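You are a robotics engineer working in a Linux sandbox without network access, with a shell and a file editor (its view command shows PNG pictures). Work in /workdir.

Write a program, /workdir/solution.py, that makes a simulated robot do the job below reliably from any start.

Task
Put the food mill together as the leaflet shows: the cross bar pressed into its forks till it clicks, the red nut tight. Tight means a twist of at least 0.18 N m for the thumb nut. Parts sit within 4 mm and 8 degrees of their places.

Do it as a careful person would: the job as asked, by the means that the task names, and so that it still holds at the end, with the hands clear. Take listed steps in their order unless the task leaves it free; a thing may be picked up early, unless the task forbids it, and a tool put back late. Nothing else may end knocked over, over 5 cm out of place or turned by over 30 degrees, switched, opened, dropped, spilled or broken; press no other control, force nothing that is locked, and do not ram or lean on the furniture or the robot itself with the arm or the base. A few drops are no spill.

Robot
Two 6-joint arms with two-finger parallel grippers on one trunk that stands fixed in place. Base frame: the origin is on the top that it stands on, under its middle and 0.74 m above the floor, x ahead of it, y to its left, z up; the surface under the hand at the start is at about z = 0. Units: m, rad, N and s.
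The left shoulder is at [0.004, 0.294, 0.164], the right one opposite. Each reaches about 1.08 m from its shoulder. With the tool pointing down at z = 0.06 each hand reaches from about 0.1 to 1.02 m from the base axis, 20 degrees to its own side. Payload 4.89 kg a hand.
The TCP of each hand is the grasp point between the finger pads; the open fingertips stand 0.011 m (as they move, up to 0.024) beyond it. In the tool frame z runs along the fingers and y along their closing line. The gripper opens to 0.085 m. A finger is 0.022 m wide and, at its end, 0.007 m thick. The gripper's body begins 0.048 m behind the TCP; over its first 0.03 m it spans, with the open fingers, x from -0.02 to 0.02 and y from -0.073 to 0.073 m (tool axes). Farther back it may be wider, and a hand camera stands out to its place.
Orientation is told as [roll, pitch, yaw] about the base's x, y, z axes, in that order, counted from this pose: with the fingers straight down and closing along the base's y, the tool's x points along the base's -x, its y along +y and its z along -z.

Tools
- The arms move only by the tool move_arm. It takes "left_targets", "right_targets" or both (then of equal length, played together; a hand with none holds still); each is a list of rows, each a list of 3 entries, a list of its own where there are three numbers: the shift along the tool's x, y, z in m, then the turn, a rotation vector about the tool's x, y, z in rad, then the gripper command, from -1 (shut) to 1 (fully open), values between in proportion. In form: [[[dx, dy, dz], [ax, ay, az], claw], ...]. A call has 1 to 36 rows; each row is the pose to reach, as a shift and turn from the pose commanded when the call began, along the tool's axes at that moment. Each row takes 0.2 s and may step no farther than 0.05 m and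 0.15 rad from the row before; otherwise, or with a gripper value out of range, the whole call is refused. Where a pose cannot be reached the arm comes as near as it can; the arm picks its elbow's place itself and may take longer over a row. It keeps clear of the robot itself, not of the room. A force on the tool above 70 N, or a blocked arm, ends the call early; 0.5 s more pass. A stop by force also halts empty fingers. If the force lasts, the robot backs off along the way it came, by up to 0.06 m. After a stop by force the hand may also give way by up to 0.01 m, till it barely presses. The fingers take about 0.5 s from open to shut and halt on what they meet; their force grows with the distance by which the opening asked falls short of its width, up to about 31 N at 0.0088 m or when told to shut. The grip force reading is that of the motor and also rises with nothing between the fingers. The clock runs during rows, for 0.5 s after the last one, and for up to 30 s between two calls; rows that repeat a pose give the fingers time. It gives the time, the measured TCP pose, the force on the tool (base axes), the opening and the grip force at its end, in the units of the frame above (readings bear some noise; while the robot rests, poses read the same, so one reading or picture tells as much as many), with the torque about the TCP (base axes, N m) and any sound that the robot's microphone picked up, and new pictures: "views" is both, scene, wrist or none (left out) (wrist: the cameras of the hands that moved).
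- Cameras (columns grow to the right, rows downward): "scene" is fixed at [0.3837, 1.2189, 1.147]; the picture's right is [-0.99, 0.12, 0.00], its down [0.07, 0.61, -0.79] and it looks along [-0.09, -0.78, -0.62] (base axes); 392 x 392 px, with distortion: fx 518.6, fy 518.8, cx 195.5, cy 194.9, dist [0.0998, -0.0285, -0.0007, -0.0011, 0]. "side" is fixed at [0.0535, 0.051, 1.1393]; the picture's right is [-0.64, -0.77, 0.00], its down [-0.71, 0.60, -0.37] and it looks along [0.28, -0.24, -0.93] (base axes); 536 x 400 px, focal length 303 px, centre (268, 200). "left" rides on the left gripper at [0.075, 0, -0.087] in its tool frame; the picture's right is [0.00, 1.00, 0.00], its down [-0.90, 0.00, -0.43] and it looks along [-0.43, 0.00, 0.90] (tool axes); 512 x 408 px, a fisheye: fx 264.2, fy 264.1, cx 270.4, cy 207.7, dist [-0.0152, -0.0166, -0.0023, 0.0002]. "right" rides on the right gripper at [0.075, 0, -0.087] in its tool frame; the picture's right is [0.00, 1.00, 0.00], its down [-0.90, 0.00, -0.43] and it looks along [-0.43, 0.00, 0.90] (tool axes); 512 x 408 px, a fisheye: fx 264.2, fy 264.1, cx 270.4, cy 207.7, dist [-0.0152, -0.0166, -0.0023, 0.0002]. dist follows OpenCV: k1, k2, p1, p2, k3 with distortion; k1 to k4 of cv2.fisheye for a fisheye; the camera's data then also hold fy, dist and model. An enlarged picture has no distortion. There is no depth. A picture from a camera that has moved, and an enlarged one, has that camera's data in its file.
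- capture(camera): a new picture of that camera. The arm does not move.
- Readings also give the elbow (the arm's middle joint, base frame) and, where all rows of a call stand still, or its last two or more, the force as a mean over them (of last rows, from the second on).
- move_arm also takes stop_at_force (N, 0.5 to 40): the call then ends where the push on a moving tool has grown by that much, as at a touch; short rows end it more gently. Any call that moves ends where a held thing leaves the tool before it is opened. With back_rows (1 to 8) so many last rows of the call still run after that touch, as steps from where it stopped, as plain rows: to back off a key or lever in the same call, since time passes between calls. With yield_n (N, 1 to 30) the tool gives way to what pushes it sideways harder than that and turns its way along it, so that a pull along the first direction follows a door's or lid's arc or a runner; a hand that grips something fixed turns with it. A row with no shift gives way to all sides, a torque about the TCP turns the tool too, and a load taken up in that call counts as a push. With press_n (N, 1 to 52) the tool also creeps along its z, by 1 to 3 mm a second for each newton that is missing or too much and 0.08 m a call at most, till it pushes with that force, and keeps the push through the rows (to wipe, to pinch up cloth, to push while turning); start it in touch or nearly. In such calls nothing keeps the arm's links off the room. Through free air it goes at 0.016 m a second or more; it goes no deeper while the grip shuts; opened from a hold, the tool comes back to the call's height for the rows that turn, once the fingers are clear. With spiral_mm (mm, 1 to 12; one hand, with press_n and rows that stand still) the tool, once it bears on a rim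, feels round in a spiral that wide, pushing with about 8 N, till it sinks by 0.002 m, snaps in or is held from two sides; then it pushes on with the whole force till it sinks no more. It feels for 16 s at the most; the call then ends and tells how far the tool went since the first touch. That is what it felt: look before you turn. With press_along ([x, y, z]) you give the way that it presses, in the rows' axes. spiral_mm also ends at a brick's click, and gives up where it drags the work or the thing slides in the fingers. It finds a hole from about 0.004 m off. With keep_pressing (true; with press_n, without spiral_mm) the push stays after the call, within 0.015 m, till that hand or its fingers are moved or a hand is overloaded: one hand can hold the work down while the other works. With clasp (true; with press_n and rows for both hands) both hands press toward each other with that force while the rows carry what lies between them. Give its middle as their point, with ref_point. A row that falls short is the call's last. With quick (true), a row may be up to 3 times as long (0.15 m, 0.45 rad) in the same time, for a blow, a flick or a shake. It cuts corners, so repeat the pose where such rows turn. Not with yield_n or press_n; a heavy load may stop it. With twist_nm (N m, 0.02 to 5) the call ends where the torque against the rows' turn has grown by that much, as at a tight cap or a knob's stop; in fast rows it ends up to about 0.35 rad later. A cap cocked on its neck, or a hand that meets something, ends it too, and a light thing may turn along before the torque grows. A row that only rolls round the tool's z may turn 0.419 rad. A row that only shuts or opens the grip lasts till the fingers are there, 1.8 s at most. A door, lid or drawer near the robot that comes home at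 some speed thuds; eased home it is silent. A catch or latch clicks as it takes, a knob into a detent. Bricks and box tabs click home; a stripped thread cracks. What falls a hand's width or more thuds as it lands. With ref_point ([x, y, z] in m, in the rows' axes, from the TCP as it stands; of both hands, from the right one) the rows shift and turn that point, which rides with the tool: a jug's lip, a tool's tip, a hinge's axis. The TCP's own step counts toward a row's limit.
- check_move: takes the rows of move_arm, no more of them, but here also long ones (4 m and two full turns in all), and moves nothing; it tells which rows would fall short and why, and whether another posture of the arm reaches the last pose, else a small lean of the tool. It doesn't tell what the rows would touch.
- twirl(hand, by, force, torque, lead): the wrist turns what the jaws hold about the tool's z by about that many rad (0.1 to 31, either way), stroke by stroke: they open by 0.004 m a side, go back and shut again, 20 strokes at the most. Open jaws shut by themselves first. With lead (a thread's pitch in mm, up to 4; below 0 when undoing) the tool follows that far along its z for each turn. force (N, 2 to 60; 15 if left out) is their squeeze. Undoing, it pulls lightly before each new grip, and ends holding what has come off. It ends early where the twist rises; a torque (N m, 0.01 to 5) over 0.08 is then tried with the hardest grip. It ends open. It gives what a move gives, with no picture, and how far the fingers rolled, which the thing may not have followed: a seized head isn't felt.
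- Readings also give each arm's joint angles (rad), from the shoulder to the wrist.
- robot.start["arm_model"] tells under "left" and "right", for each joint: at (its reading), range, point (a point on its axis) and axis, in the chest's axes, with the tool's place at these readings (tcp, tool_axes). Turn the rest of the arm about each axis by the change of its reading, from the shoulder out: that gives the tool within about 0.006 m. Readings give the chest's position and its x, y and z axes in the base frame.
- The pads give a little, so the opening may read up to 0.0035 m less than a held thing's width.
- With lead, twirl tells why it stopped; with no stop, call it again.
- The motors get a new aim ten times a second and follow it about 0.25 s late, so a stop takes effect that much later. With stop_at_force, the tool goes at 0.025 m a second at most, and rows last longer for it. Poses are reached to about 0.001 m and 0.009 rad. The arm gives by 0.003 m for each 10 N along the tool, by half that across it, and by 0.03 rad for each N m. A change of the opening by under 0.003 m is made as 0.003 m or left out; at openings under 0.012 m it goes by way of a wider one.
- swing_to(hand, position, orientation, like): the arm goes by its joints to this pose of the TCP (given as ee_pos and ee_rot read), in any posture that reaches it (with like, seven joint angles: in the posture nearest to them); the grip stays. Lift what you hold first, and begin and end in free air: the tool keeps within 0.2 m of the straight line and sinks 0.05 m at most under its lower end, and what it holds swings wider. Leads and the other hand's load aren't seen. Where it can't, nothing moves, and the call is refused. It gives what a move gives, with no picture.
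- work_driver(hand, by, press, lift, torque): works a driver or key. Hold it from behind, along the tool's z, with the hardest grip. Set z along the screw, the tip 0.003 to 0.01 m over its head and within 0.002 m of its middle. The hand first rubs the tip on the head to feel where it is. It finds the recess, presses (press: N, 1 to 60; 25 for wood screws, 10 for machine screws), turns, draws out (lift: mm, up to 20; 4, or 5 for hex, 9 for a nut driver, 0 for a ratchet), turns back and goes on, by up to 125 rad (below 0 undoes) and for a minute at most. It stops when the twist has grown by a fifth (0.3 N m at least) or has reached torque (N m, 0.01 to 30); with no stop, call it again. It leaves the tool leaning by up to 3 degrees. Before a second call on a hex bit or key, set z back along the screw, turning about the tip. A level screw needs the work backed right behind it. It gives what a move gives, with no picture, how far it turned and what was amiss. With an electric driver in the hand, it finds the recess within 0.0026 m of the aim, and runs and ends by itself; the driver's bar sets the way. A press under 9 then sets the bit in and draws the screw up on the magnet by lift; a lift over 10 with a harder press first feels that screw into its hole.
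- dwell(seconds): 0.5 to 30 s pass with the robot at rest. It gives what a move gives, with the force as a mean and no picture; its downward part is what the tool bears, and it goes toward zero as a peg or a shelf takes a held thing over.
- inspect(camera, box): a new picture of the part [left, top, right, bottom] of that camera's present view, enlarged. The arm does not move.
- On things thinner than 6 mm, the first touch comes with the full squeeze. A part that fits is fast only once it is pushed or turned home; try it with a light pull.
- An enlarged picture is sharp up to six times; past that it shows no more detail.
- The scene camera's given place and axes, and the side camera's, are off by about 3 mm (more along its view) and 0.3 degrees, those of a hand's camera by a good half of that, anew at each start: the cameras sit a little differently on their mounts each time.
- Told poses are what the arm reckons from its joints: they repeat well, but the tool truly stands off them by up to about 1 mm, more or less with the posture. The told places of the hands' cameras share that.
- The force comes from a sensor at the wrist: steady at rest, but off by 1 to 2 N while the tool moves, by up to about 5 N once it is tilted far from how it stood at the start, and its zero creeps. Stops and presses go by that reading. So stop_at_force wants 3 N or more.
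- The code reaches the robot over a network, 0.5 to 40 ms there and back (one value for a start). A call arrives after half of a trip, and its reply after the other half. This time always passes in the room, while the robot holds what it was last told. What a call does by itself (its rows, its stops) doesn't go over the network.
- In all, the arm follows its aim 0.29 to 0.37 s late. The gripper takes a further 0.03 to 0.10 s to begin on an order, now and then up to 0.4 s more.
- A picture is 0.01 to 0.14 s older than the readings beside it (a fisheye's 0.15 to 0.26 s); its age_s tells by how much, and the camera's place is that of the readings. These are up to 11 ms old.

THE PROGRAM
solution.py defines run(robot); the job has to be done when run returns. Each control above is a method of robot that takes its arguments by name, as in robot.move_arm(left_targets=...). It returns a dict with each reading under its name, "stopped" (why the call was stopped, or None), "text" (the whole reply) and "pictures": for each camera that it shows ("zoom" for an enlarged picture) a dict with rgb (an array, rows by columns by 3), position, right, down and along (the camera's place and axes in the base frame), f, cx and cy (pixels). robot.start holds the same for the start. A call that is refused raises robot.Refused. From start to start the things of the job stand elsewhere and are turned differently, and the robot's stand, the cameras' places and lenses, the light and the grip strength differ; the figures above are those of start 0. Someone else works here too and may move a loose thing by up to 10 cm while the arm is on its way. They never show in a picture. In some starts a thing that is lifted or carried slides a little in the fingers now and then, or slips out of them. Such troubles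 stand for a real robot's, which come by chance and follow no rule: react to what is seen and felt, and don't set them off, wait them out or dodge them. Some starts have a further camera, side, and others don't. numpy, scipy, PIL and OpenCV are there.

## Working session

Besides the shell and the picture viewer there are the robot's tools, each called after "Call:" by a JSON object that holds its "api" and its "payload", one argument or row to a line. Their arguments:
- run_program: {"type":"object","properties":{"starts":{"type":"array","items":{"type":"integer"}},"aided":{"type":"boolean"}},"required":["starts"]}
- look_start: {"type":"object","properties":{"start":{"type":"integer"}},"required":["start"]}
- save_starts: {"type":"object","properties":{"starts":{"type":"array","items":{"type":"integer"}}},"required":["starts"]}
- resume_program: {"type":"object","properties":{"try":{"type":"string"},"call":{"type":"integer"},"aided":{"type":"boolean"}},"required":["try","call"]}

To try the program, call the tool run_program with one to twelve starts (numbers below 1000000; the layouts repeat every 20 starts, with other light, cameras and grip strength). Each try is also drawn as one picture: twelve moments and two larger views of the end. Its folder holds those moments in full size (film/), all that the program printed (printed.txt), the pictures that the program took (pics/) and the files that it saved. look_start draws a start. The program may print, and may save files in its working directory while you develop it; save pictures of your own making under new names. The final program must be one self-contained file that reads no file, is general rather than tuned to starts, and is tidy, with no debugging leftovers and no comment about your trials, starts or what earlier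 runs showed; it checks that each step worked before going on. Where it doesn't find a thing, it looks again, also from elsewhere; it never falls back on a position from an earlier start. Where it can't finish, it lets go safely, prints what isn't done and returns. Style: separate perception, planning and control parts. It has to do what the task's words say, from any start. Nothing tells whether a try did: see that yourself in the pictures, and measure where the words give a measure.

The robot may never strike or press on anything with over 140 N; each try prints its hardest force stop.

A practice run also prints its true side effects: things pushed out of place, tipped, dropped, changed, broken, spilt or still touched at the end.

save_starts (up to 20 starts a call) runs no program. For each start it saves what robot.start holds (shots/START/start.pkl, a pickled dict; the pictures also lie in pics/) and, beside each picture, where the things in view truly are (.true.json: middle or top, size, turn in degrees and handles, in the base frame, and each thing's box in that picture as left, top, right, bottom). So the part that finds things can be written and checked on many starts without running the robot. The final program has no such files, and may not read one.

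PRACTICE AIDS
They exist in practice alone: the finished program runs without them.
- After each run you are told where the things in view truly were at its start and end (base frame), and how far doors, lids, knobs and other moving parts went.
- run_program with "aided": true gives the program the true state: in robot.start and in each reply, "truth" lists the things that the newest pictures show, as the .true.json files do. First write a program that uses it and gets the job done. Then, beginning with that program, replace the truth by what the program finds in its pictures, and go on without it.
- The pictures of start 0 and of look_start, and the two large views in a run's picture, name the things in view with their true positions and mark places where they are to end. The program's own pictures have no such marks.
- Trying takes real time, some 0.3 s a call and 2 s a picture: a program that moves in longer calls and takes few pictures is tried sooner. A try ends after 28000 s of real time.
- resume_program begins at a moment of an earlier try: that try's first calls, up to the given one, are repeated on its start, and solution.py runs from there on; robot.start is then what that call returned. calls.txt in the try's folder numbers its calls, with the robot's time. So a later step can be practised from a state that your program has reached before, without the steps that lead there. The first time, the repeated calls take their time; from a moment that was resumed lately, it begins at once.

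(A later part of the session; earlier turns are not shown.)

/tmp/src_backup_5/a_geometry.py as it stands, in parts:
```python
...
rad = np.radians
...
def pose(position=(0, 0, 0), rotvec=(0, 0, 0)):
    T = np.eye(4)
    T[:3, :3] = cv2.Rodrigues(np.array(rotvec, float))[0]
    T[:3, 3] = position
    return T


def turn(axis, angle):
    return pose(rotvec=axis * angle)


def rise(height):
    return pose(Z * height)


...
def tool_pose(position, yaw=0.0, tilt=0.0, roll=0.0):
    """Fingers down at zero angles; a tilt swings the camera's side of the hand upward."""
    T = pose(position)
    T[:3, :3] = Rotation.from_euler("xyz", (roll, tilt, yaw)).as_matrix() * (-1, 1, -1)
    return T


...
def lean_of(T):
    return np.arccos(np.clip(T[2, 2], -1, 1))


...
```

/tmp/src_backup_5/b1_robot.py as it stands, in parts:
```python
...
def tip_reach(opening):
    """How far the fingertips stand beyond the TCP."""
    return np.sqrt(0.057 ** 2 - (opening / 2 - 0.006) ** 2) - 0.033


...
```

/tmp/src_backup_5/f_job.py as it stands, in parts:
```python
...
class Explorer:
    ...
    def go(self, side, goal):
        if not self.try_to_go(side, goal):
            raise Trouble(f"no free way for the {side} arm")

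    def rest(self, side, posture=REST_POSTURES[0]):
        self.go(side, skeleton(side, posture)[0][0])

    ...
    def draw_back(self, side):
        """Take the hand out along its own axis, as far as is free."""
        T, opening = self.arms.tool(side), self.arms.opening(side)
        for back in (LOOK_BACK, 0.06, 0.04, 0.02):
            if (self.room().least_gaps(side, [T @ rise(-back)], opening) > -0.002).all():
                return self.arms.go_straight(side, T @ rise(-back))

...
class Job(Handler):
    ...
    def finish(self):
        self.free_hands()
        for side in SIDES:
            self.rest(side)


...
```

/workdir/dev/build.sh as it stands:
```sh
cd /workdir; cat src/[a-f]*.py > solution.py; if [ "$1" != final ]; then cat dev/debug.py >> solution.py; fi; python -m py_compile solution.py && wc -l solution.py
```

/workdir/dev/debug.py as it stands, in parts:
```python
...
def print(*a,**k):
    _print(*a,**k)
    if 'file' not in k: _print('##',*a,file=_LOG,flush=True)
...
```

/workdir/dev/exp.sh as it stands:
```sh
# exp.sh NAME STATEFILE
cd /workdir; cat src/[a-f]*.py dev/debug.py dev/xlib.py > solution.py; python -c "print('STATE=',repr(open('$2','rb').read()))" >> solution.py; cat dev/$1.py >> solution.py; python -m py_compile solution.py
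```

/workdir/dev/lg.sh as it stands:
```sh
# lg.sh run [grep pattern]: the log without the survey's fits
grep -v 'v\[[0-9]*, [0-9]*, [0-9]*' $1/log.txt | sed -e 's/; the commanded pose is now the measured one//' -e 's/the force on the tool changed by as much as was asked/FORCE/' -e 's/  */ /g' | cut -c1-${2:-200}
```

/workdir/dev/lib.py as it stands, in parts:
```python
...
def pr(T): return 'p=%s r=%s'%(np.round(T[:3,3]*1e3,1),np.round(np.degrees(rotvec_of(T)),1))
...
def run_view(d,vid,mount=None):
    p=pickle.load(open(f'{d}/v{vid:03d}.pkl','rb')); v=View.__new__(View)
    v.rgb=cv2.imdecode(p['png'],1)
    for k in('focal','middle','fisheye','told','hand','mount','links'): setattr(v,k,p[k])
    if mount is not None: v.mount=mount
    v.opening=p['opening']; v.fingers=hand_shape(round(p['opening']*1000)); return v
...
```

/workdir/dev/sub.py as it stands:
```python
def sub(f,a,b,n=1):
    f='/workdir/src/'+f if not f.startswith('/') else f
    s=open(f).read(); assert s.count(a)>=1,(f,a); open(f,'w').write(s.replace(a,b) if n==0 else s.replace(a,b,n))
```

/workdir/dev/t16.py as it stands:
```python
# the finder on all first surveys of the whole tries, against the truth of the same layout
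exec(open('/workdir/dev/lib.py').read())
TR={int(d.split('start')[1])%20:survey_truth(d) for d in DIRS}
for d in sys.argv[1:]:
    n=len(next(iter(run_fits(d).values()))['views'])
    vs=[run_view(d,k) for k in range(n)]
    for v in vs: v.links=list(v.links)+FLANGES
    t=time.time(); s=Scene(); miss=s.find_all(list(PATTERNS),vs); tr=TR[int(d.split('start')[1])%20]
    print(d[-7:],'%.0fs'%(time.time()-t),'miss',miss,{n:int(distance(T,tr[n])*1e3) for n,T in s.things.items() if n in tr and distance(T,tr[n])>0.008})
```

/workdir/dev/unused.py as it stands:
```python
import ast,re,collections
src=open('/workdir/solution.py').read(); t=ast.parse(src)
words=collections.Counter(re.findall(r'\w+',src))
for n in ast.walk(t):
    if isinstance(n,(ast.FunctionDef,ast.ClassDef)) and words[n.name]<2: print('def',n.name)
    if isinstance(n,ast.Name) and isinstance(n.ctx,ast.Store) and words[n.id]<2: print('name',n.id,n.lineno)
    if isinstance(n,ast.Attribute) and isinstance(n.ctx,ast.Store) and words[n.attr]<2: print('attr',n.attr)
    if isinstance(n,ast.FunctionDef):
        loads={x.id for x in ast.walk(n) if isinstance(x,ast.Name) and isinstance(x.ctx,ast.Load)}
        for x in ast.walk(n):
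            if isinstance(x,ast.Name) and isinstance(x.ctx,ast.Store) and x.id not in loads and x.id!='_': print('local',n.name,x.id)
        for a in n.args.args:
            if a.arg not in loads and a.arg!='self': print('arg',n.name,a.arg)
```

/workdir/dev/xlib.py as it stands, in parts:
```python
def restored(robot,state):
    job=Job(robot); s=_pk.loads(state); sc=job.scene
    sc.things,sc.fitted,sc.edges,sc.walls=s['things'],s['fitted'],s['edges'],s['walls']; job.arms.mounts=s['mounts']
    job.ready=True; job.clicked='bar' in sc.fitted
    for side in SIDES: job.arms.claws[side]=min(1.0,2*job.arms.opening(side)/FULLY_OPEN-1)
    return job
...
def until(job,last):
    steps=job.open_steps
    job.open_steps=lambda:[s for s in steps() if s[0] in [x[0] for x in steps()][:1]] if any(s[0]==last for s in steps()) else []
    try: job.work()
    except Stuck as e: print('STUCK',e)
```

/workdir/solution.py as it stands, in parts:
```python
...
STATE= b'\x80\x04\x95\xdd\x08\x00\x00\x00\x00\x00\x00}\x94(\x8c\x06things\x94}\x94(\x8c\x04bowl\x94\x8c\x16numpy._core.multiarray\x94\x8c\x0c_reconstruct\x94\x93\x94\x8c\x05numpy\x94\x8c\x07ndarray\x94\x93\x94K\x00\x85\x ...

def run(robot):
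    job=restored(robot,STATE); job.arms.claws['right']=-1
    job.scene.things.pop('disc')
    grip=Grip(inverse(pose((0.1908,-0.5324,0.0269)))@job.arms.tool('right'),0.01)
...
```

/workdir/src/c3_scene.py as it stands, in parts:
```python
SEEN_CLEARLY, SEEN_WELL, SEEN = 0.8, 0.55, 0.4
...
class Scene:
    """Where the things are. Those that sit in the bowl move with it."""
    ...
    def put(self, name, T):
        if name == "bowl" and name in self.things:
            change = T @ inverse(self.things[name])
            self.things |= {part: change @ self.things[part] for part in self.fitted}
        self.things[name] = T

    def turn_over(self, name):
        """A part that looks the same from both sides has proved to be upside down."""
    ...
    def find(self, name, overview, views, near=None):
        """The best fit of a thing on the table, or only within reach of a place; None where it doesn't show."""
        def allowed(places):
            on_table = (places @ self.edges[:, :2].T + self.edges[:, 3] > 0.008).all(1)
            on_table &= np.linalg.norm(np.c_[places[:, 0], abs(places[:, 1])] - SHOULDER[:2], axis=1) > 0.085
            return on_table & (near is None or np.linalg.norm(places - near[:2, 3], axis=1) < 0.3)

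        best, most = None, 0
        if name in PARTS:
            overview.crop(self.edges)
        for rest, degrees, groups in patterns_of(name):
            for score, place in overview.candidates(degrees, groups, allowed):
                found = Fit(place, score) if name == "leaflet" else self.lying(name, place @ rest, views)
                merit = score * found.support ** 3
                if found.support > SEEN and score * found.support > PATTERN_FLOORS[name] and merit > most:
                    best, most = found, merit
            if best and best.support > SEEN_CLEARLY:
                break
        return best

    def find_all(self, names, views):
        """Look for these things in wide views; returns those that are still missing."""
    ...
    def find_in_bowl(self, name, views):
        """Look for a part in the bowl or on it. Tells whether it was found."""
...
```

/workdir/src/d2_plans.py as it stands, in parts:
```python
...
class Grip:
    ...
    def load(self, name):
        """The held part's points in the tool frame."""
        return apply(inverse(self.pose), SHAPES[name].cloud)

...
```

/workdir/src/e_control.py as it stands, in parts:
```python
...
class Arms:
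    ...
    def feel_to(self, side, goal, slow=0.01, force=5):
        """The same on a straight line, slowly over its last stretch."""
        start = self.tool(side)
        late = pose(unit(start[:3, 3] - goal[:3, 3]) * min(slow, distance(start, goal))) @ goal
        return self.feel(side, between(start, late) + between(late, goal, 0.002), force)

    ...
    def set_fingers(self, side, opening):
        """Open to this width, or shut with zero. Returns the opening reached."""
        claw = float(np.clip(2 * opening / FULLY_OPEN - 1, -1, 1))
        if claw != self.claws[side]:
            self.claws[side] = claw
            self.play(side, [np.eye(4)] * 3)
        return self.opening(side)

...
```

```bash
cd /workdir; sh dev/lg.sh runs/041_start89 200 | head -48; grep "fit.* disc" runs/041_start89/log.txt | cut -c1-160 | head -20
```

```text
c1 t120 move r n22 p=[ 449.3 -342.3 219.9] F=[ 0.6 -2. -1.5] open=9.9 
c2 t125 move r n22 p=[408.5 -47.4 228.3] F=[ 1. -0.6 -1. ] open=9.9 
c3 t130 move r n22 p=[241.6 129.9 162.1] F=[ 1.4 -2.1 -2.1] open=9.9 
c4 t132 move r n7 p=[300.4 199.6 97.9] F=[ 1.5 -2.2 -1.9] open=9.9 
laid 0.0 p=[300. 200. 58.3] r=[-148.4 19.5 85.7] 50
c5 t135 move r n8 {'stop_at_force': 4} p=[299.5 200.3 58.8] F=[ 1. -2.6 -1.6] open=9.9 
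c6 t136 move r n3 p=[299.5 200.3 58.7] F=[ 1.5 -2.8 -1.6] open=23.9 
c7 t138 move r n5 p=[366.4 182.7 99. ] F=[ 1.2 -2.5 -1.7] open=23.9 
c8 t140 move r n5 p=[433.4 164.8 138.9] F=[ 0.9 -2.6 -1.9] open=23.9 
 state1 after c8
> mount disc
> survey bowl disc
c9 t145 move r n22 p=[ 517. -128.2 295.6] F=[ 0.5 -0.3 -0.4] open=23.9 
c10 t148 move r n13 p=[ 489.1 -285.5 350.8] F=[ 0.6 0.9 -0.1] open=23.9 
c11 t151 move l n11 p=[279.5 121. 399.8] F=[ 0. -0.9 -1. ] open=85.3 
c13 t155 move l n17 p=[360.6 359.8 420.8] F=[ 0.7 -0.7 0.3] open=85.3 
c15 t159 move l n17 p=[330. 339.3 419.5] F=[ 0.1 -0.6 -0.4] open=85.3 
c17 t162 move l n8 p=[488.2 286.5 349.4] F=[-0.3 -0.6 0. ] open=85.3 
c18 t164 move r n11 p=[ 279.4 -121. 399.7] F=[ 0.3 -0.3 -0.6] open=23.9 
c19 t166 move r n3 p=[ 279.4 -121. 399.7] F=[ 0.5 -0.4 -0.5] open=84.9 
c21 t170 move r n17 p=[ 359.7 -359. 420.9] F=[-0.1 0.9 -0.2] open=84.9 
c23 t174 move r n17 p=[ 329.8 -340.4 419.9] F=[ 0.9 -0.3 -0.5] open=84.9 
 plan disc right fit rest [ 0. -0.1] tilt 0 grip [ 0. 0. 30.] 0.5s
> grasp disc right
c25 t192 move r n3 p=[ 329.9 -340.4 419.8] F=[ 0.6 0. -0.2] open=23.9 
c26 t197 move r n22 p=[354.1 123.8 203.5] F=[-0.1 0.1 0. ] open=23.9 
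c27 t199 move r n6 p=[269.1 204.8 136.6] F=[0.7 0.3 0. ] open=23.9 
 fit16 disc v[6, 7] sup 0.23 p=[269.9 209.2 0.1] r=[-0. 0. -0.2] | d p=[1.4 3.1 0.1] r=[-0. 0. -0.3]
 fit17 disc v[6, 7] sup 0.78 p=[268.9 208.6 23.3] r=[-0.1 -0.9 -0.7] | d p=[ 0.4 2.5 -3.3] r=[-0.8 -1.4 -0.7]
 fit18 disc v[6, 7] sup 0.23 p=[269.9 209.4 0.1] r=[ 0. 0. -0.1] | d p=[3.9 0.4 0.1] r=[ 0. 0. -0.1]
 fit19 disc v[6, 7] sup 0.78 p=[268.9 208.6 23.2] r=[-0.1 -1. -0.6] | d p=[ 2.9 -0.4 23.2] r=[-0.1 -1. -0.6]
 fit20 disc v[6, 7] sup 0.14 p=[284.4 190.8 -0.4] r=[ 0. 0. -0.1] | d p=[-5.6 2.8 -0.4] r=[ 0. 0. -0.1]
 fit21 disc v[6, 7] sup 0.30 p=[285.9 197.7 2.2] r=[13.3 4. -1.4] | d p=[-4.1 9.7 2.2] r=[13.3 4. -1.4]
 fit22 disc v[6, 7] sup 0.11 p=[287.6 218. -0.7] r=[-0. 0. -0.2] | d p=[-5.4 -6. -0.7] r=[-0. 0. -0.2]
 fit23 disc v[6, 7] sup 0.33 p=[287. 220.2 5.1] r=[-12.5 7.9 0.8] | d p=[-6. -3.8 5.1] r=[-12.5 7.9 0.8]
 fit24 disc v[6, 7] sup 0.34 p=[264.5 206.5 25.9] r=[-107.8 -124.8 26.8] | d p=[ 1.2 9. -0.1] r=[-0.1 0. -0.4]
 fit25 disc v[6, 7] sup 0.93 p=[268.8 208.6 29.3] r=[-119.2 -134.5 0.7] | d p=[ 0.4 -5.8 3.2] r=[-21.9 2.6 -1.8]
 fit26 disc v[6, 7] sup 0.01 p=[244.5 210.7 26.1] r=[-129.5 -97.3 21.9] | d p=[-1.8 -0.5 0. ] r=[ 0. -0. 0.1]
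 fit27 disc v[6, 7] sup 0.39 p=[263.6 208.4 15. ] r=[-130.1 -96.2 28.8] | d p=[ -4.2 -18.4 -10.7] r=[3. 3.9 0. ]
 fit28 disc v[6, 7] sup 0.02 p=[253.5 189.5 26.2] r=[ -53.1 -163.5 33.5] | d p=[-1.5 -1.7 0.1] r=[0. 0. 0.2]
 fit29 disc v[6, 7] sup 0.35 p=[263.7 200.5 24.6] r=[ -52.7 -155.5 45.5] | d p=[ -4.4 -11.9 -0.2] r=[ 9.4 -3.4 -1.7]
## Trying again: the disc needs another grip.
 state2 after c29
> mount disc
## Trying again: no hand can get at the disc.
> recover disc
> free_hands
> survey bowl disc
  fit10 disc v[0, 1, 2, 3, 4, 5] sup 0.49 p=[269.9 205.9   1. ] r=[-0. -0. -0.] | d p=[ 0.9 -0.1  1. ] r=[-0. -0. -0.]
  fit11 disc v[0, 1, 2, 3, 4, 5] sup 0.81 p=[268.6 206.1  26.5] r=[0.7 0.5 0.1] | d p=[-0.4  0.1 26.5] r=[0.7 0.5 0.1]
  fit12 disc v[0, 1, 2, 3, 4, 5] sup 0.32 p=[268.9 231.   -0.1] r=[-0. -0.  0.] | d p=[ 2.9 -5.  -0.1] r=[-0. -0.  0.]
  fit13 disc v[0, 1, 2, 3, 4, 5] sup 0.64 p=[268.9 211.6  20.8] r=[ 1.3 -0.1  1.2] | d p=[  2.9 -24.4  20.8] r=[ 1.3 -0.1  1.2]
  fit14 disc v[0, 1, 2, 3, 4, 5] sup 0.14 p=[242.5 210.4  -0.1] r=[ 0.   0.  -0.1] | d p=[ 3.5  1.4 -0.1] r=[ 0.   0.  -0.1]
  fit15 disc v[0, 1, 2, 3, 4, 5] sup 0.79 p=[268.2 205.6  22.6] r=[ 2.9 -5.9 -0.5] | d p=[29.2 -3.4 22.6] r=[ 2.9 -5.9 -0.5]
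  fit16 disc v[6, 7] sup 0.23 p=[269.9 209.2   0.1] r=[-0.   0.  -0.2] | d p=[1.4 3.1 0.1] r=[-0.   0.  -0.3]
  fit17 disc v[6, 7] sup 0.78 p=[268.9 208.6  23.3] r=[-0.1 -0.9 -0.7] | d p=[ 0.4  2.5 -3.3] r=[-0.8 -1.4 -0.7]
  fit18 disc v[6, 7] sup 0.23 p=[269.9 209.4   0.1] r=[ 0.   0.  -0.1] | d p=[3.9 0.4 0.1] r=[ 0.   0.  -0.1]
  fit19 disc v[6, 7] sup 0.78 p=[268.9 208.6  23.2] r=[-0.1 -1.  -0.6] | d p=[ 2.9 -0.4 23.2] r=[-0.1 -1.  -0.6]
  fit20 disc v[6, 7] sup 0.14 p=[284.4 190.8  -0.4] r=[ 0.   0.  -0.1] | d p=[-5.6  2.8 -0.4] r=[ 0.   0.  -0.1]
  fit21 disc v[6, 7] sup 0.30 p=[285.9 197.7   2.2] r=[13.3  4.  -1.4] | d p=[-4.1  9.7  2.2] r=[13.3  4.  -1.4]
  fit22 disc v[6, 7] sup 0.11 p=[287.6 218.   -0.7] r=[-0.   0.  -0.2] | d p=[-5.4 -6.  -0.7] r=[-0.   0.  -0.2]
  fit23 disc v[6, 7] sup 0.33 p=[287.  220.2   5.1] r=[-12.5   7.9   0.8] | d p=[-6.  -3.8  5.1] r=[-12.5   7.9   0.8]
  fit24 disc v[6, 7] sup 0.34 p=[264.5 206.5  25.9] r=[-107.8 -124.8   26.8] | d p=[ 1.2  9.  -0.1] r=[-0.1  0.  -0.4]
  fit25 disc v[6, 7] sup 0.93 p=[268.8 208.6  29.3] r=[-119.2 -134.5    0.7] | d p=[ 0.4 -5.8  3.2] r=[-21.9   2.6  -1.8]
  fit26 disc v[6, 7] sup 0.01 p=[244.5 210.7  26.1] r=[-129.5  -97.3   21.9] | d p=[-1.8 -0.5  0. ] r=[ 0.  -0.   0.1]
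  fit27 disc v[6, 7] sup 0.39 p=[263.6 208.4  15. ] r=[-130.1  -96.2   28.8] | d p=[ -4.2 -18.4 -10.7] r=[3.  3.9 0. ]
  fit28 disc v[6, 7] sup 0.02 p=[253.5 189.5  26.2] r=[ -53.1 -163.5   33.5] | d p=[-1.5 -1.7  0.1] r=[0.  0.  0.2]
  fit29 disc v[6, 7] sup 0.35 p=[263.7 200.5  24.6] r=[ -52.7 -155.5   45.5] | d p=[ -4.4 -11.9  -0.2] r=[ 9.4 -3.4 -1.7]
```

View /workdir/runs/041_start89/film.png

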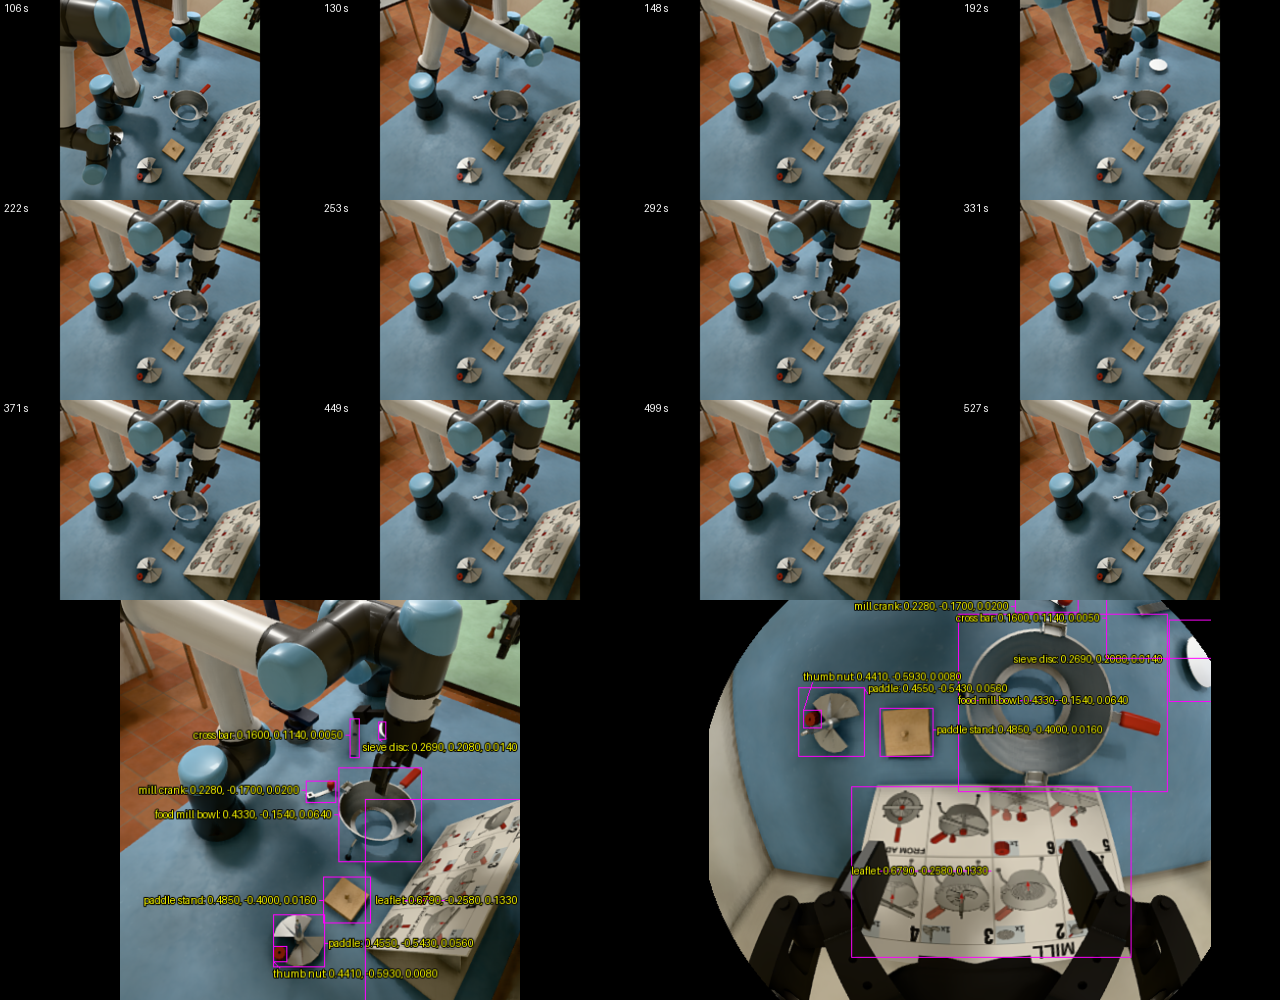

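```bash
cd /workdir; cat > dev/x_pin3.py <<'E'

def run(robot):
    job=restored(robot,STATE)
    job.scene.things['disc']=pose((0.269,0.208,0.027),np.pi*X)
    H=tool_pose((0.269-0.045,0.208,0.027+tip_reach(0)),rad(90))
    job.arms.set_fingers('right',0); job.go('right',rise(0.03)@H); job.arms.feel_to('right',rise(-0.014)@H,0.03,4); job.draw_back('right')
    job.scene.things.pop('disc')
    until(job,'fit the disc')
    job.finish()
E
sh dev/exp.sh x_pin3 runs/036_start89/state1.pkl; sed -n '44,49p' runs/041_start89/calls.txt; head -3 runs/041_start89/calls.txt; wc -l runs/041_start89/calls.txt
```

```text
44 135.1 s move_arm
45 136.5 s move_arm
46 138.2 s move_arm
47 139.8 s move_arm
48 144.8 s move_arm
49 148.1 s move_arm
1 1.2 s move_arm
2 4.7 s move_arm
3 6.3 s move_arm
183 runs/041_start89/calls.txt
```

Call:
{"api": "resume_program", "payload": {
  "try": "041_start89",
  "call": 47
}}

```text
start 89: the program ran to its end; ended at 433 s after 119 calls; force stops 0; side effects: none; picture: runs/042_start89/film.png
truly, at the start (base frame, m): food mill bowl middle [0.433, -0.154, 0.064], turned -4.0 degrees; sieve disc middle [0.19, -0.533, 0.014], turned -18.0 degrees; paddle middle [0.455, -0.543, 0.056], turned -82.0 degrees; mill crank middle [0.228, -0.17, 0.02], turned -27.0 degrees; cross bar middle [0.16, 0.114, 0.005], turned -59.0 degrees; thumb nut middle [0.441, -0.593, 0.008], turned 149.0 degrees; paddle stand middle [0.485, -0.4, 0.016], turned -90.0 degrees; leaflet middle [0.679, -0.258, 0.133], turned -90.0 degrees
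truly, at the end (base frame, m): food mill bowl middle [0.433, -0.154, 0.064], turned -4.0 degrees; sieve disc middle [0.43, -0.197, 0.058], turned 10.0 degrees; paddle middle [0.455, -0.543, 0.056], turned -82.0 degrees; mill crank middle [0.228, -0.17, 0.02], turned -27.0 degrees; cross bar middle [0.16, 0.114, 0.005], turned -59.0 degrees; thumb nut middle [0.441, -0.593, 0.008], turned 149.0 degrees; leaflet middle [0.679, -0.258, 0.133], turned -90.0 degrees; paddle stand middle [0.485, -0.4, 0.016], turned -90.0 degrees
Trying again: the disc needs another grip.
Trying again: the disc has moved.
Trying again: the disc has moved.
Trying again: something slipped out of the right hand.
Done: fit the disc.
```

```bash
cd /workdir; sh dev/lg.sh runs/042_start89 190 | grep -v "^ fit.*\(bar\|crank\|bowl\)" | awk '/plan disc/{f=1} f' | head -150 | grep -v "sup 0.[0-3]" | head -120
```

```text
 plan disc right fit rest [-1.5 -0.1] tilt 0 grip [ 0. 0. 30.] 0.5s
c22 t209 move l n22 p=[225.2 838.4 351.8] F=[ 0.1 -1.1 0.4] open=85.3 
> grasp disc right
c23 t211 move r n3 p=[ 329.6 -339.5 419.8] F=[0.4 0.2 0.1] open=24.5 
c24 t216 move r n22 p=[337.1 92.2 250.2] F=[-0.6 0.4 0.3] open=24.5 
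c25 t219 move r n9 p=[209. 196.6 128.2] F=[-0.5 0.6 0. ] open=24.5 
 fit17 disc v[6, 7] sup 0.78 p=[253.1 201.6 24.4] r=[ 3.1 -21.9 -3.9] | d p=[-0.2 2.3 -2.2] r=[ 0.7 1.2 -4.1]
 fit19 disc v[6, 7] sup 0.46 p=[253.2 202.1 19.4] r=[ -1.1 -12. 1.9] | d p=[-3.8 -0.9 19.4] r=[ -1.1 -12. 1.9]
 fit29 disc v[6, 7] sup 0.41 p=[245.2 193.9 20.4] r=[ -53.1 -168.5 31.3] | d p=[ -3.6 -11.1 -5.8] r=[-2.5 3.7 1.9]
c28 t227 move r n3 p=[211.1 197.1 128.7] F=[-0.5 0.3 -0.7] open=24.5 
c29 t230 move r n9 {'stop_at_force': 5} p=[228.7 198.9 84.1] F=[-0.5 0.3 0.2] open=24.5 
 fit31 disc v[8, 9] sup 0.77 p=[253.5 201.4 24.1] r=[ 3. -22. -4.9] | d p=[ 0.3 -0.2 -0.4] r=[-0.3 -0.2 -0.9]
 fit33 disc v[8, 9] sup 0.43 p=[254.6 201.7 13.4] r=[-1. -7. 0.7] | d p=[-2.4 -4.3 13.4] r=[-1. -7. 0.7]
 fit42 disc v[8, 9] sup 0.99 p=[251.1 202. 27.8] r=[-109.8 118.7 -21.4] | d p=[ 7.4 -2.5 1.8] r=[0.1 0.1 1.8]
## Trying again: the disc needs another grip.
 state2 after c31
> mount disc
 plan disc left move rest [ 0. -0.1] tilt -0 grip [ 0. -63.8 1.5] 0.1s
c32 t241 move r n22 p=[ 497.6 -243.6 331.5] F=[-0.2 0.8 0. ] open=24.5 
c33 t242 move r n4 p=[ 488.6 -285.9 349.9] F=[-0.3 0.7 -0.1] open=24.5 
> grasp disc left
c34 t244 move l n3 p=[225.2 838.4 351.8] F=[-0.3 -1.2 0.7] open=17.7 
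c35 t249 move l n22 p=[489.4 454.1 202.6] F=[ 1.2 -1.6 -1.9] open=17.7 
c36 t252 move l n13 p=[384.8 191.1 81.1] F=[-2.8 -1.4 -4.4] open=17.7 
 fit43 disc v[10, 11] sup 0.82 p=[251.3 201.6 26.6] r=[-111.3 116.8 -21.2] | d p=[0.3 0.2 0.5] r=[ 0.2 -0. 1.7]
c39 t254 move l n3 p=[385.9 193.5 81. ] F=[-2.3 -2.3 -4.6] open=17.7 
c40 t258 move l n9 {'stop_at_force': 5} p=[342.5 196.6 63.1] F=[-2.3 -1.8 -4.3] open=17.7 
 fit45 disc v[12, 13] sup 0.88 p=[252.1 201.8 27. ] r=[-111.2 117.1 -21.2] | d p=[-0.1 0.7 1. ] r=[ 0.1 -0. -0.2]
c43 t260 move l n3 p=[342.4 196.6 63. ] F=[-2.1 -1.8 -4.7] open=17.7 
c44 t262 move l n8 {'stop_at_force': 5} p=[311.8 198.1 50.5] F=[-2.1 -2.3 -4. ] open=17.7 
c45 t264 move l n3 p=[311.8 198.1 50.3] F=[-2.6 -1.9 -4.3] open=2.8 
c46 t265 move l n3 p=[311.6 198. 75.4] F=[-2.4 -1.7 -6. ] open=3.1 
> set_down
c47 t278 move l n22 p=[353.4 189.6 125.4] F=[-0.5 -2. -3.6] open=3.1 
c48 t282 move l n17 p=[409.1 200.1 89.3] F=[ 0.9 -3.2 -1.7] open=3.1 
 fit47 disc v[14, 15] sup 0.73 p=[379.3 152.2 59.4] r=[ -8.2 -32.8 145.9] | d p=[-1. -1.6 -0. ] r=[-0. -1.2 -0. ]
 fit48 disc v[14, 15] sup 0.90 p=[373.3 152.3 57.5] r=[ -7.3 -33.3 142.4] | d p=[-3.3 -1.6 3.5] r=[ 0.6 -4.6 -0. ]
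c51 t284 move l n3 p=[411.3 200.9 72.2] F=[ 1.9 -3.2 -0.8] open=3.1 
c52 t286 move l n10 {'stop_at_force': 4} p=[411.3 200.8 56. ] F=[ 1.6 -2.5 -0.9] open=3.1 
c53 t288 move l n3 p=[411.3 200.8 55.9] F=[ 2.2 -2.2 -0.5] open=16.7 
c54 t289 move l n5 p=[442.1 267.1 89.2] F=[ 1.4 -2.9 -0.4] open=16.7 
 state3 after c54
> mount disc
 plan disc right fit rest [ 0. -0.1] tilt 0 grip [ 0. 0. 30.] 0.6s
c55 t295 move l n22 p=[483.9 285.2 254.8] F=[ 1.1 -1.2 -1. ] open=16.7 
c56 t297 move l n9 p=[488.6 285.2 350.1] F=[-0.5 -0.9 -1.5] open=16.7 
> grasp disc right
c57 t303 move r n22 p=[430.7 42.9 188.5] F=[-0.2 -0.5 -0.2] open=24.5 
c58 t305 move r n7 p=[355.8 109.5 124.6] F=[ 0.4 -0.6 0.2] open=24.5 
 fit50 disc v[16, 17] sup 0.50 p=[385.2 162.5 7.8] r=[ 8.4 -26.1 148.8] | d p=[ 1.8 -5.2 -21. ] r=[ 8.2 -11. -1.7]
 fit51 disc v[16, 17] sup 0.93 p=[384.9 163.7 1.6] r=[ 0.1 0.1 -4.4] | d p=[-1.1 -3.3 1.6] r=[ 0.1 0.1 -4.4]
 fit55 disc v[16, 17] sup 0.45 p=[394.3 150. 17. ] r=[-1.2 8.9 1.4] | d p=[-6.7 10. 17. ] r=[-1.2 8.9 1.4]
## Trying again: the disc has moved.
 state4 after c60
> mount disc
 plan disc right fit rest [ 0. -0.1] tilt 0 grip [ 0. 0. 30.] 0.4s
> grasp disc right
c61 t313 move r n22 p=[384.1 157.4 116.6] F=[-0.5 -0.2 0.1] open=24.5 
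c62 t315 move r n9 p=[384.4 163.4 111.8] F=[-0.6 0.2 -0.2] open=24.5 
 fit56 disc v[18, 19] sup 0.95 p=[385.2 164.7 1.9] r=[ 0. -0.1 -5.6] | d p=[0.2 1. 1.9] r=[ 0. -0.1 -1.1]
c65 t317 move r n3 p=[384.7 164.9 112. ] F=[ 0.1 0.5 -0.4] open=24.5 
c66 t321 move r n9 {'stop_at_force': 5} p=[385.3 165.4 66.8] F=[-0.2 0.6 0.2] open=24.5 
 fit59 disc v[20, 21] sup 0.95 p=[338.4 205.5 1.9] r=[-0. -0.1 0.7] | d p=[ 0.4 -0.5 1.9] r=[-0. -0.1 0.7]
## Trying again: the disc has moved.
 state5 after c68
> mount disc
 plan disc right fit rest [ 0. -0.1] tilt 0 grip [ 0. 0. 30.] 0.5s
> grasp disc right
c69 t326 move r n5 p=[337.3 204.5 112. ] F=[ 0.1 0.5 -0.2] open=24.5 
 fit64 disc v[22, 23] sup 0.93 p=[338.7 205.9 1.7] r=[ 0. -0.1 1.1] | d p=[0.3 0.4 1.7] r=[ 0. -0.1 0.5]
c72 t327 move r n3 p=[339.1 206. 111.9] F=[-0.7 0.1 -0.5] open=24.5 
c73 t331 move r n8 {'stop_at_force': 5} p=[338.5 205.8 66.7] F=[0. 0.4 0. ] open=24.5 
 fit65 disc v[24, 25] sup 0.93 p=[338.7 205.8 1.9] r=[ 0. -0.1 1.1] | d p=[-0. -0.2 1.9] r=[ 0. -0.1 0. ]
c76 t332 move r n3 p=[338.6 205.9 66.8] F=[-0.2 0.6 0.4] open=24.5 
c77 t336 move r n9 {'stop_at_force': 5} p=[338.6 206.1 32.7] F=[-0.2 0.6 -0.2] open=24.5 
c78 t337 move r n3 p=[338.3 206. 31.6] F=[-0.2 0.1 1.1] open=9.9 
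c79 t338 move r n3 p=[338.3 206. 56.9] F=[-0.3 -0.1 -1.5] open=9.9 
> insert
> aim
c80 t340 move r n22 p=[352.1 188.3 142.9] F=[-0.5 0.2 -0.2] open=0.0 stopped in row 4 (right hand): the held thing left the tool
## Trying again: something slipped out of the right hand.
> recover disc
> free_hands
> survey bowl disc
c81 t345 move r n21 p=[ 488.1 -286. 350.8] F=[ 0.3 0.9 -0.8] open=0.0 
c82 t348 move l n11 p=[279.8 120.2 400.1] F=[ 0.1 0. -1.2] open=16.7 
c83 t350 move l n3 p=[279.9 120.2 400. ] F=[ 0.2 0. -1. ] open=85.3 
c85 t354 move l n17 p=[361.1 359.7 419.8] F=[ 0.8 -1.5 0.6] open=85.3 
c87 t358 move l n17 p=[330.3 340.4 419.8] F=[-0.1 -0.2 -0.3] open=85.3 
c89 t360 move l n8 p=[487.2 285.7 350. ] F=[-0.6 -0.4 -0.4] open=85.3 
c90 t363 move r n11 p=[ 280.3 -120.7 399.4] F=[ 0.7 -0.2 -0.5] open=0.0 
c91 t365 move r n3 p=[ 280.4 -120.7 399.4] F=[ 0.5 -0.3 -0.2] open=85.3 
c93 t369 move r n17 p=[ 360.4 -358.8 420.8] F=[-0.1 0.1 -0.4] open=85.3 
c95 t373 move r n17 p=[ 330.1 -340.5 419.4] F=[ 0.6 -0.3 -0.5] open=85.3 
 state6 after c96
> mount disc
 plan disc right fit rest [ 0. -0.1] tilt 0 grip [ 0. 0. 30.] 0.6s
> grasp disc right
c97 t391 move r n3 p=[ 330.1 -340.5 419.3] F=[ 0.4 0.1 -0.6] open=24.5 
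c98 t396 move r n22 p=[439.1 66.9 214.8] F=[0. 0. 0.2] open=24.5 
c99 t398 move r n8 p=[339.6 205. 110.9] F=[ 0. -0.2 -0.4] open=24.5 
 fit80 disc v[32, 33] sup 0.94 p=[340.7 208.4 1.8] r=[ 0. -0.1 -3. ] | d p=[0.4 2.1 1.8] r=[ 0. -0.1 -3.2]
c102 t400 move r n3 p=[341. 208.8 110.8] F=[-0.5 -0.2 -0.2] open=24.5 
c103 t403 move r n8 {'stop_at_force': 5} p=[340.2 208.6 66.7] F=[-0.4 0.2 0.3] open=24.5 
 fit81 disc v[34, 35] sup 0.90 p=[340.3 208.5 1.9] r=[ 0. -0.1 -3.7] | d p=[-0.4 0. 1.9] r=[ 0. -0.1 -0.7]
c106 t405 move r n3 p=[340.2 208.7 66.8] F=[-0.3 0.4 0. ] open=24.5 
c107 t408 move r n9 {'stop_at_force': 5} p=[340.3 207.7 32.2] F=[-0.2 0.4 -0.2] open=24.5 
c108 t410 move r n3 p=[340.2 207.7 32.3] F=[-0.1 0.4 0.2] open=9.9 
c109 t411 move r n3 p=[340.5 208.1 57.1] F=[-0.1 0. -1.6] open=9.9 
> insert
> aim
c110 t417 move r n22 p=[ 420.9 -223.3 190.5] F=[ 0.1 0.3 -1.3] open=9.9 
 fit82 disc v[36, 37] sup 0.85 p=[ 421.3 -222.8 160.3] r=[ -0.2 0.3 -94.7] | d p=[0.2 0.6 0.2] r=[0.1 0.3 0.2]
 fit83 disc v[36, 37] sup 0.85 p=[ 421.3 -222.8 160.2] r=[ -0.2 0.3 -94.8] | d p=[0.2 0.7 0.3] r=[0.1 0.3 0.3]
c113 t419 move r n3 p=[ 429.7 -197.5 175.3] F=[-0.4 0.1 -0.9] open=9.9 
c114 t426 move r n21 {'stop_at_force': 4} p=[ 429.3 -197.3 76.3] F=[-0.4 0.5 0.6] open=9.9 stopped in row 21 (right hand): FORCE; the commanded pose now lies on the row's line, as far along 
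c115 t427 move r n3 p=[ 429.3 -197.3 76.3] F=[-0.3 0.4 -0.2] open=23.6 
c116 t429 move r n5 p=[ 429. -197.5 156. ] F=[-0.4 0. -0.4] open=23.9 
> sits disc right
```

View /workdir/runs/042_start89/film.png

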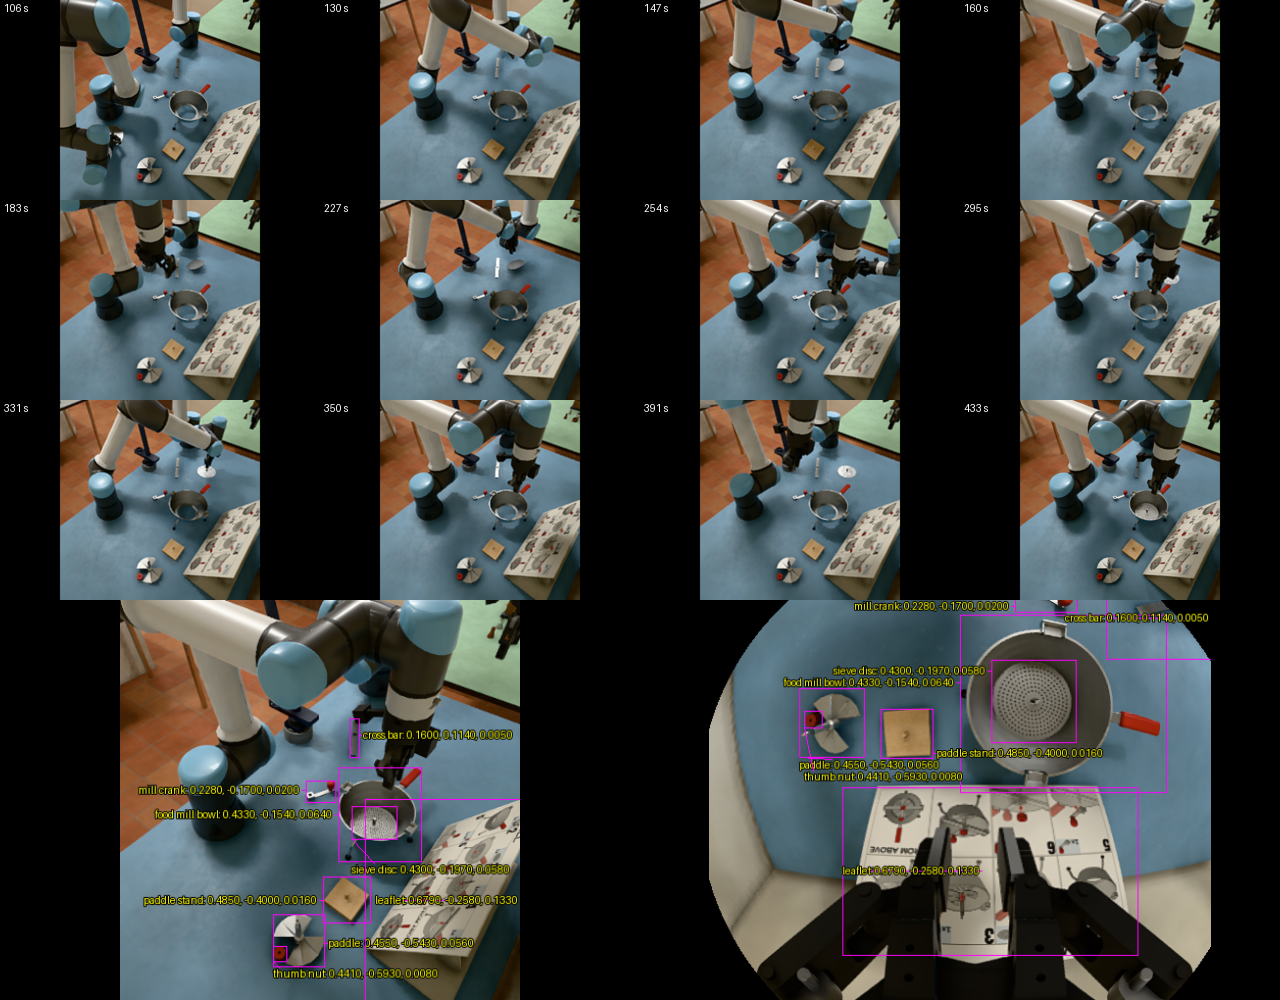

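```bash
cd /workdir; cat > /tmp/p5.py <<'E'
exec(open('/workdir/dev/sub.py').read())
sub('c3_scene.py','''            if best and best.support > SEEN_CLEARLY:
''','''            if best and best.support > SEEN_CLEARLY and abs(best.pose[2, 3] - rest[2, 3]) < 0.01:
''')
E
python /tmp/p5.py; cat > dev/t29.py <<'E'
exec(open('/workdir/dev/lib.py').read())
s=pickle.load(open('/workdir/runs/036_start89/state1.pkl','rb'))
for d,ids in (('042_start89',range(6)),('041_start89',range(6)),('039_start89',range(6)),('038_start89',range(6)),('036_start89',range(13,19))):
    sc=Scene(); sc.things,sc.fitted,sc.edges,sc.walls=dict(s['things']),[],s['edges'],s['walls']; sc.things.pop('disc')
    vs=[run_view('/workdir/runs/'+d,k) for k in ids]; print(d,sc.find_all(['disc'],vs),pr(sc.things['disc']),'lean %.0f'%np.degrees(lean_of(sc.things['disc'])))
sc=Scene(); sc.things,sc.fitted,sc.edges,sc.walls=dict(s['things']),[],s['edges'],s['walls']; sc.things.pop('disc')
print('empty bowl ->',sc.find_in_bowl('disc',[run_view('/workdir/runs/036_start89',k) for k in (19,20,21)]))
E
OMP_NUM_THREADS=1 python dev/t29.py; python dev/unused.py; awk 'length>120{print FILENAME": "FNR}' src/*.py; cp -r src /tmp/src_backup_6; sh dev/build.sh
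```

```text
042_start89 [] p=[251.1 199.2  30.2] r=[ 26.4 156.8   5.6] lean 159
041_start89 [] p=[268.6 205.8  30.7] r=[-178.3    7.5    0.5] lean 178
039_start89 [] p=[ 529.5 -291.1   26. ] r=[-155.1  -31.1    9.3] lean 157
038_start89 [] p=[441.8 124.1   1.5] r=[0.  0.  0.1] lean 0
036_start89 [] p=[608.1 170.2  25.6] r=[-113.3 -119.    25.8] lean 158
empty bowl -> False
local _wrap t
def show_truth
local lay best
local lay c
local lay cost
local g t
2167 solution.py
```

```bash
cd /workdir; (OMP_NUM_THREADS=1 python -u dev/t16.py runs/036_start8[5-8] > /tmp/r1.txt 2>&1 &); OMP_NUM_THREADS=1 python -u dev/t16.py runs/035_start7[3-7] > /tmp/r2.txt 2>&1; sleep 5; cut -c1-220 /tmp/r1.txt /tmp/r2.txt
```

```text
start85 51s miss [] {}
start86 53s miss [] {}
start87 58s miss [] {'disc': 8, 'paddle': 8}
start73 41s miss [] {}
start74 48s miss [] {}
start76 51s miss [] {}
start77 47s miss [] {}
```

```bash
cd /workdir; cat dev/t16.py; cat > /tmp/p6.py <<'E'
exec(open('/workdir/dev/sub.py').read())
sub('c3_scene.py','''        self.things[name] = T

    def turn_over''','''        if name == "disc" and T[2, 2] < 0:  # it leans on its pin: count its turn from the highest point of its rim
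            T = T @ turn(Z, np.arctan2(T[2, 0], -T[2, 1]))
        self.things[name] = T

    def turn_over''')
E
python /tmp/p6.py; sed -i "s/'lean %.0f'%np.degrees(lean_of(sc.things\['disc'\])))/'lean %.0f'%np.degrees(lean_of(sc.things['disc'])),sc.things['disc'][2,:2],len(grip_options('disc',sc.things['disc'])))/" dev/t29.py; OMP_NUM_THREADS=1 python dev/t29.py; grep -m3 "fit.* \(disc\|paddle\) v\[[0-9]*, [0-9]*\]" runs/036_start87/log.txt | cut -c1-150;  grep "fit.* \(disc\|paddle\) v\[0, 1" runs/036_start87/log.txt | grep "sup 0.[6-9]" | cut -c1-150
```

```text
# the finder on all first surveys of the whole tries, against the truth of the same layout
exec(open('/workdir/dev/lib.py').read())
TR={int(d.split('start')[1])%20:survey_truth(d) for d in DIRS}
for d in sys.argv[1:]:
    n=len(next(iter(run_fits(d).values()))['views'])
    vs=[run_view(d,k) for k in range(n)]
    for v in vs: v.links=list(v.links)+FLANGES
    t=time.time(); s=Scene(); miss=s.find_all(list(PATTERNS),vs); tr=TR[int(d.split('start')[1])%20]
    print(d[-7:],'%.0fs'%(time.time()-t),'miss',miss,{n:int(distance(T,tr[n])*1e3) for n,T in s.things.items() if n in tr and distance(T,tr[n])>0.008})
042_start89 [] p=[251.1 199.2  30.2] r=[-116.8  114.3  -21.5] lean 159 [-0.     -0.3628] 14
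041_start89 [] p=[268.6 205.8  30.7] r=[-177.8  -14.9    0.2] lean 178 [ 0.    -0.028] 0
039_start89 [] p=[ 529.5 -291.1   26. ] r=[-153.1  -38.8    7.7] lean 157 [-0.     -0.3838] 14
038_start89 [] p=[441.8 124.1   1.5] r=[0.  0.  0.1] lean 0 [-0.0004  0.0006] 336
036_start89 [] p=[608.1 170.2  25.6] r=[-106.6 -124.1   24.6] lean 158 [-0.     -0.3816] 14
empty bowl -> False
  fit46 disc v[12, 13] sup 0.93 p=[ 314.1 -118.1   -1.7] r=[ 0.  -0.   2.6] | d p=[ 1.4 -2.8 -1.7] r=[ 0.  -0.   2.6]
  fit47 disc v[14, 15] sup 0.89 p=[ 314. -118.   -2.] r=[ 0.  -0.   2.9] | d p=[-0.1  0.  -2. ] r=[ 0.  -0.   0.3]
  fit48 disc v[16, 17] sup 0.84 p=[204.7 126.6 160.6] r=[  0.6   0.2 103. ] | d p=[ 0.6 -0.1 -0.2] r=[-0.   0.2 -0. ]
  fit18 disc v[0, 1, 2, 3, 4, 5] sup 0.75 p=[ 312.7 -115.3    1.1] r=[0. 0. 0.] | d p=[1.7 2.7 1.1] r=[0. 0. 0.]
  fit19 disc v[0, 1, 2, 3, 4, 5] sup 0.82 p=[ 310.8 -119.6   -4.3] r=[ 0.3 -0.5  0. ] | d p=[-0.2 -1.6 -4.3] r=[ 0.3 -0.5  0. ]
  fit23 disc v[0, 1, 2, 3, 4, 5] sup 0.70 p=[ 309.8 -121.3   -0.6] r=[-0.   0.9  0.5] | d p=[ 1.8 26.7 -0.6] r=[-0.   0.9  0.5]
  fit25 paddle v[0, 1, 2, 3, 4, 5] sup 0.66 p=[ 470.1 -291.4   -7.7] r=[-0.4  0.6 55.4] | d p=[-1.1 -7.1 -7.7] r=[-0.1  0.7 -4.6]
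  fit31 paddle v[0, 1, 2, 3, 4, 5] sup 0.66 p=[ 469.4 -291.4   -7.2] r=[-0.2  0.9 55.5] | d p=[  0.1  -9.  -21.2] r=[ 0.3  0.9 -4.5]
```

```bash
cd /workdir && rm -rf /tmp/src_backup_7 && cp -r src /tmp/src_backup_7 && sh dev/build.sh final && wc -l solution.py && awk 'length>120' solution.py | wc -l && grep -n -i "debug\|pickle\|open(\|truth" solution.py | head -20; python -c "import ast;ast.parse(open('solution.py').read())"
```

```text
2091 solution.py
2091 solution.py
0
```

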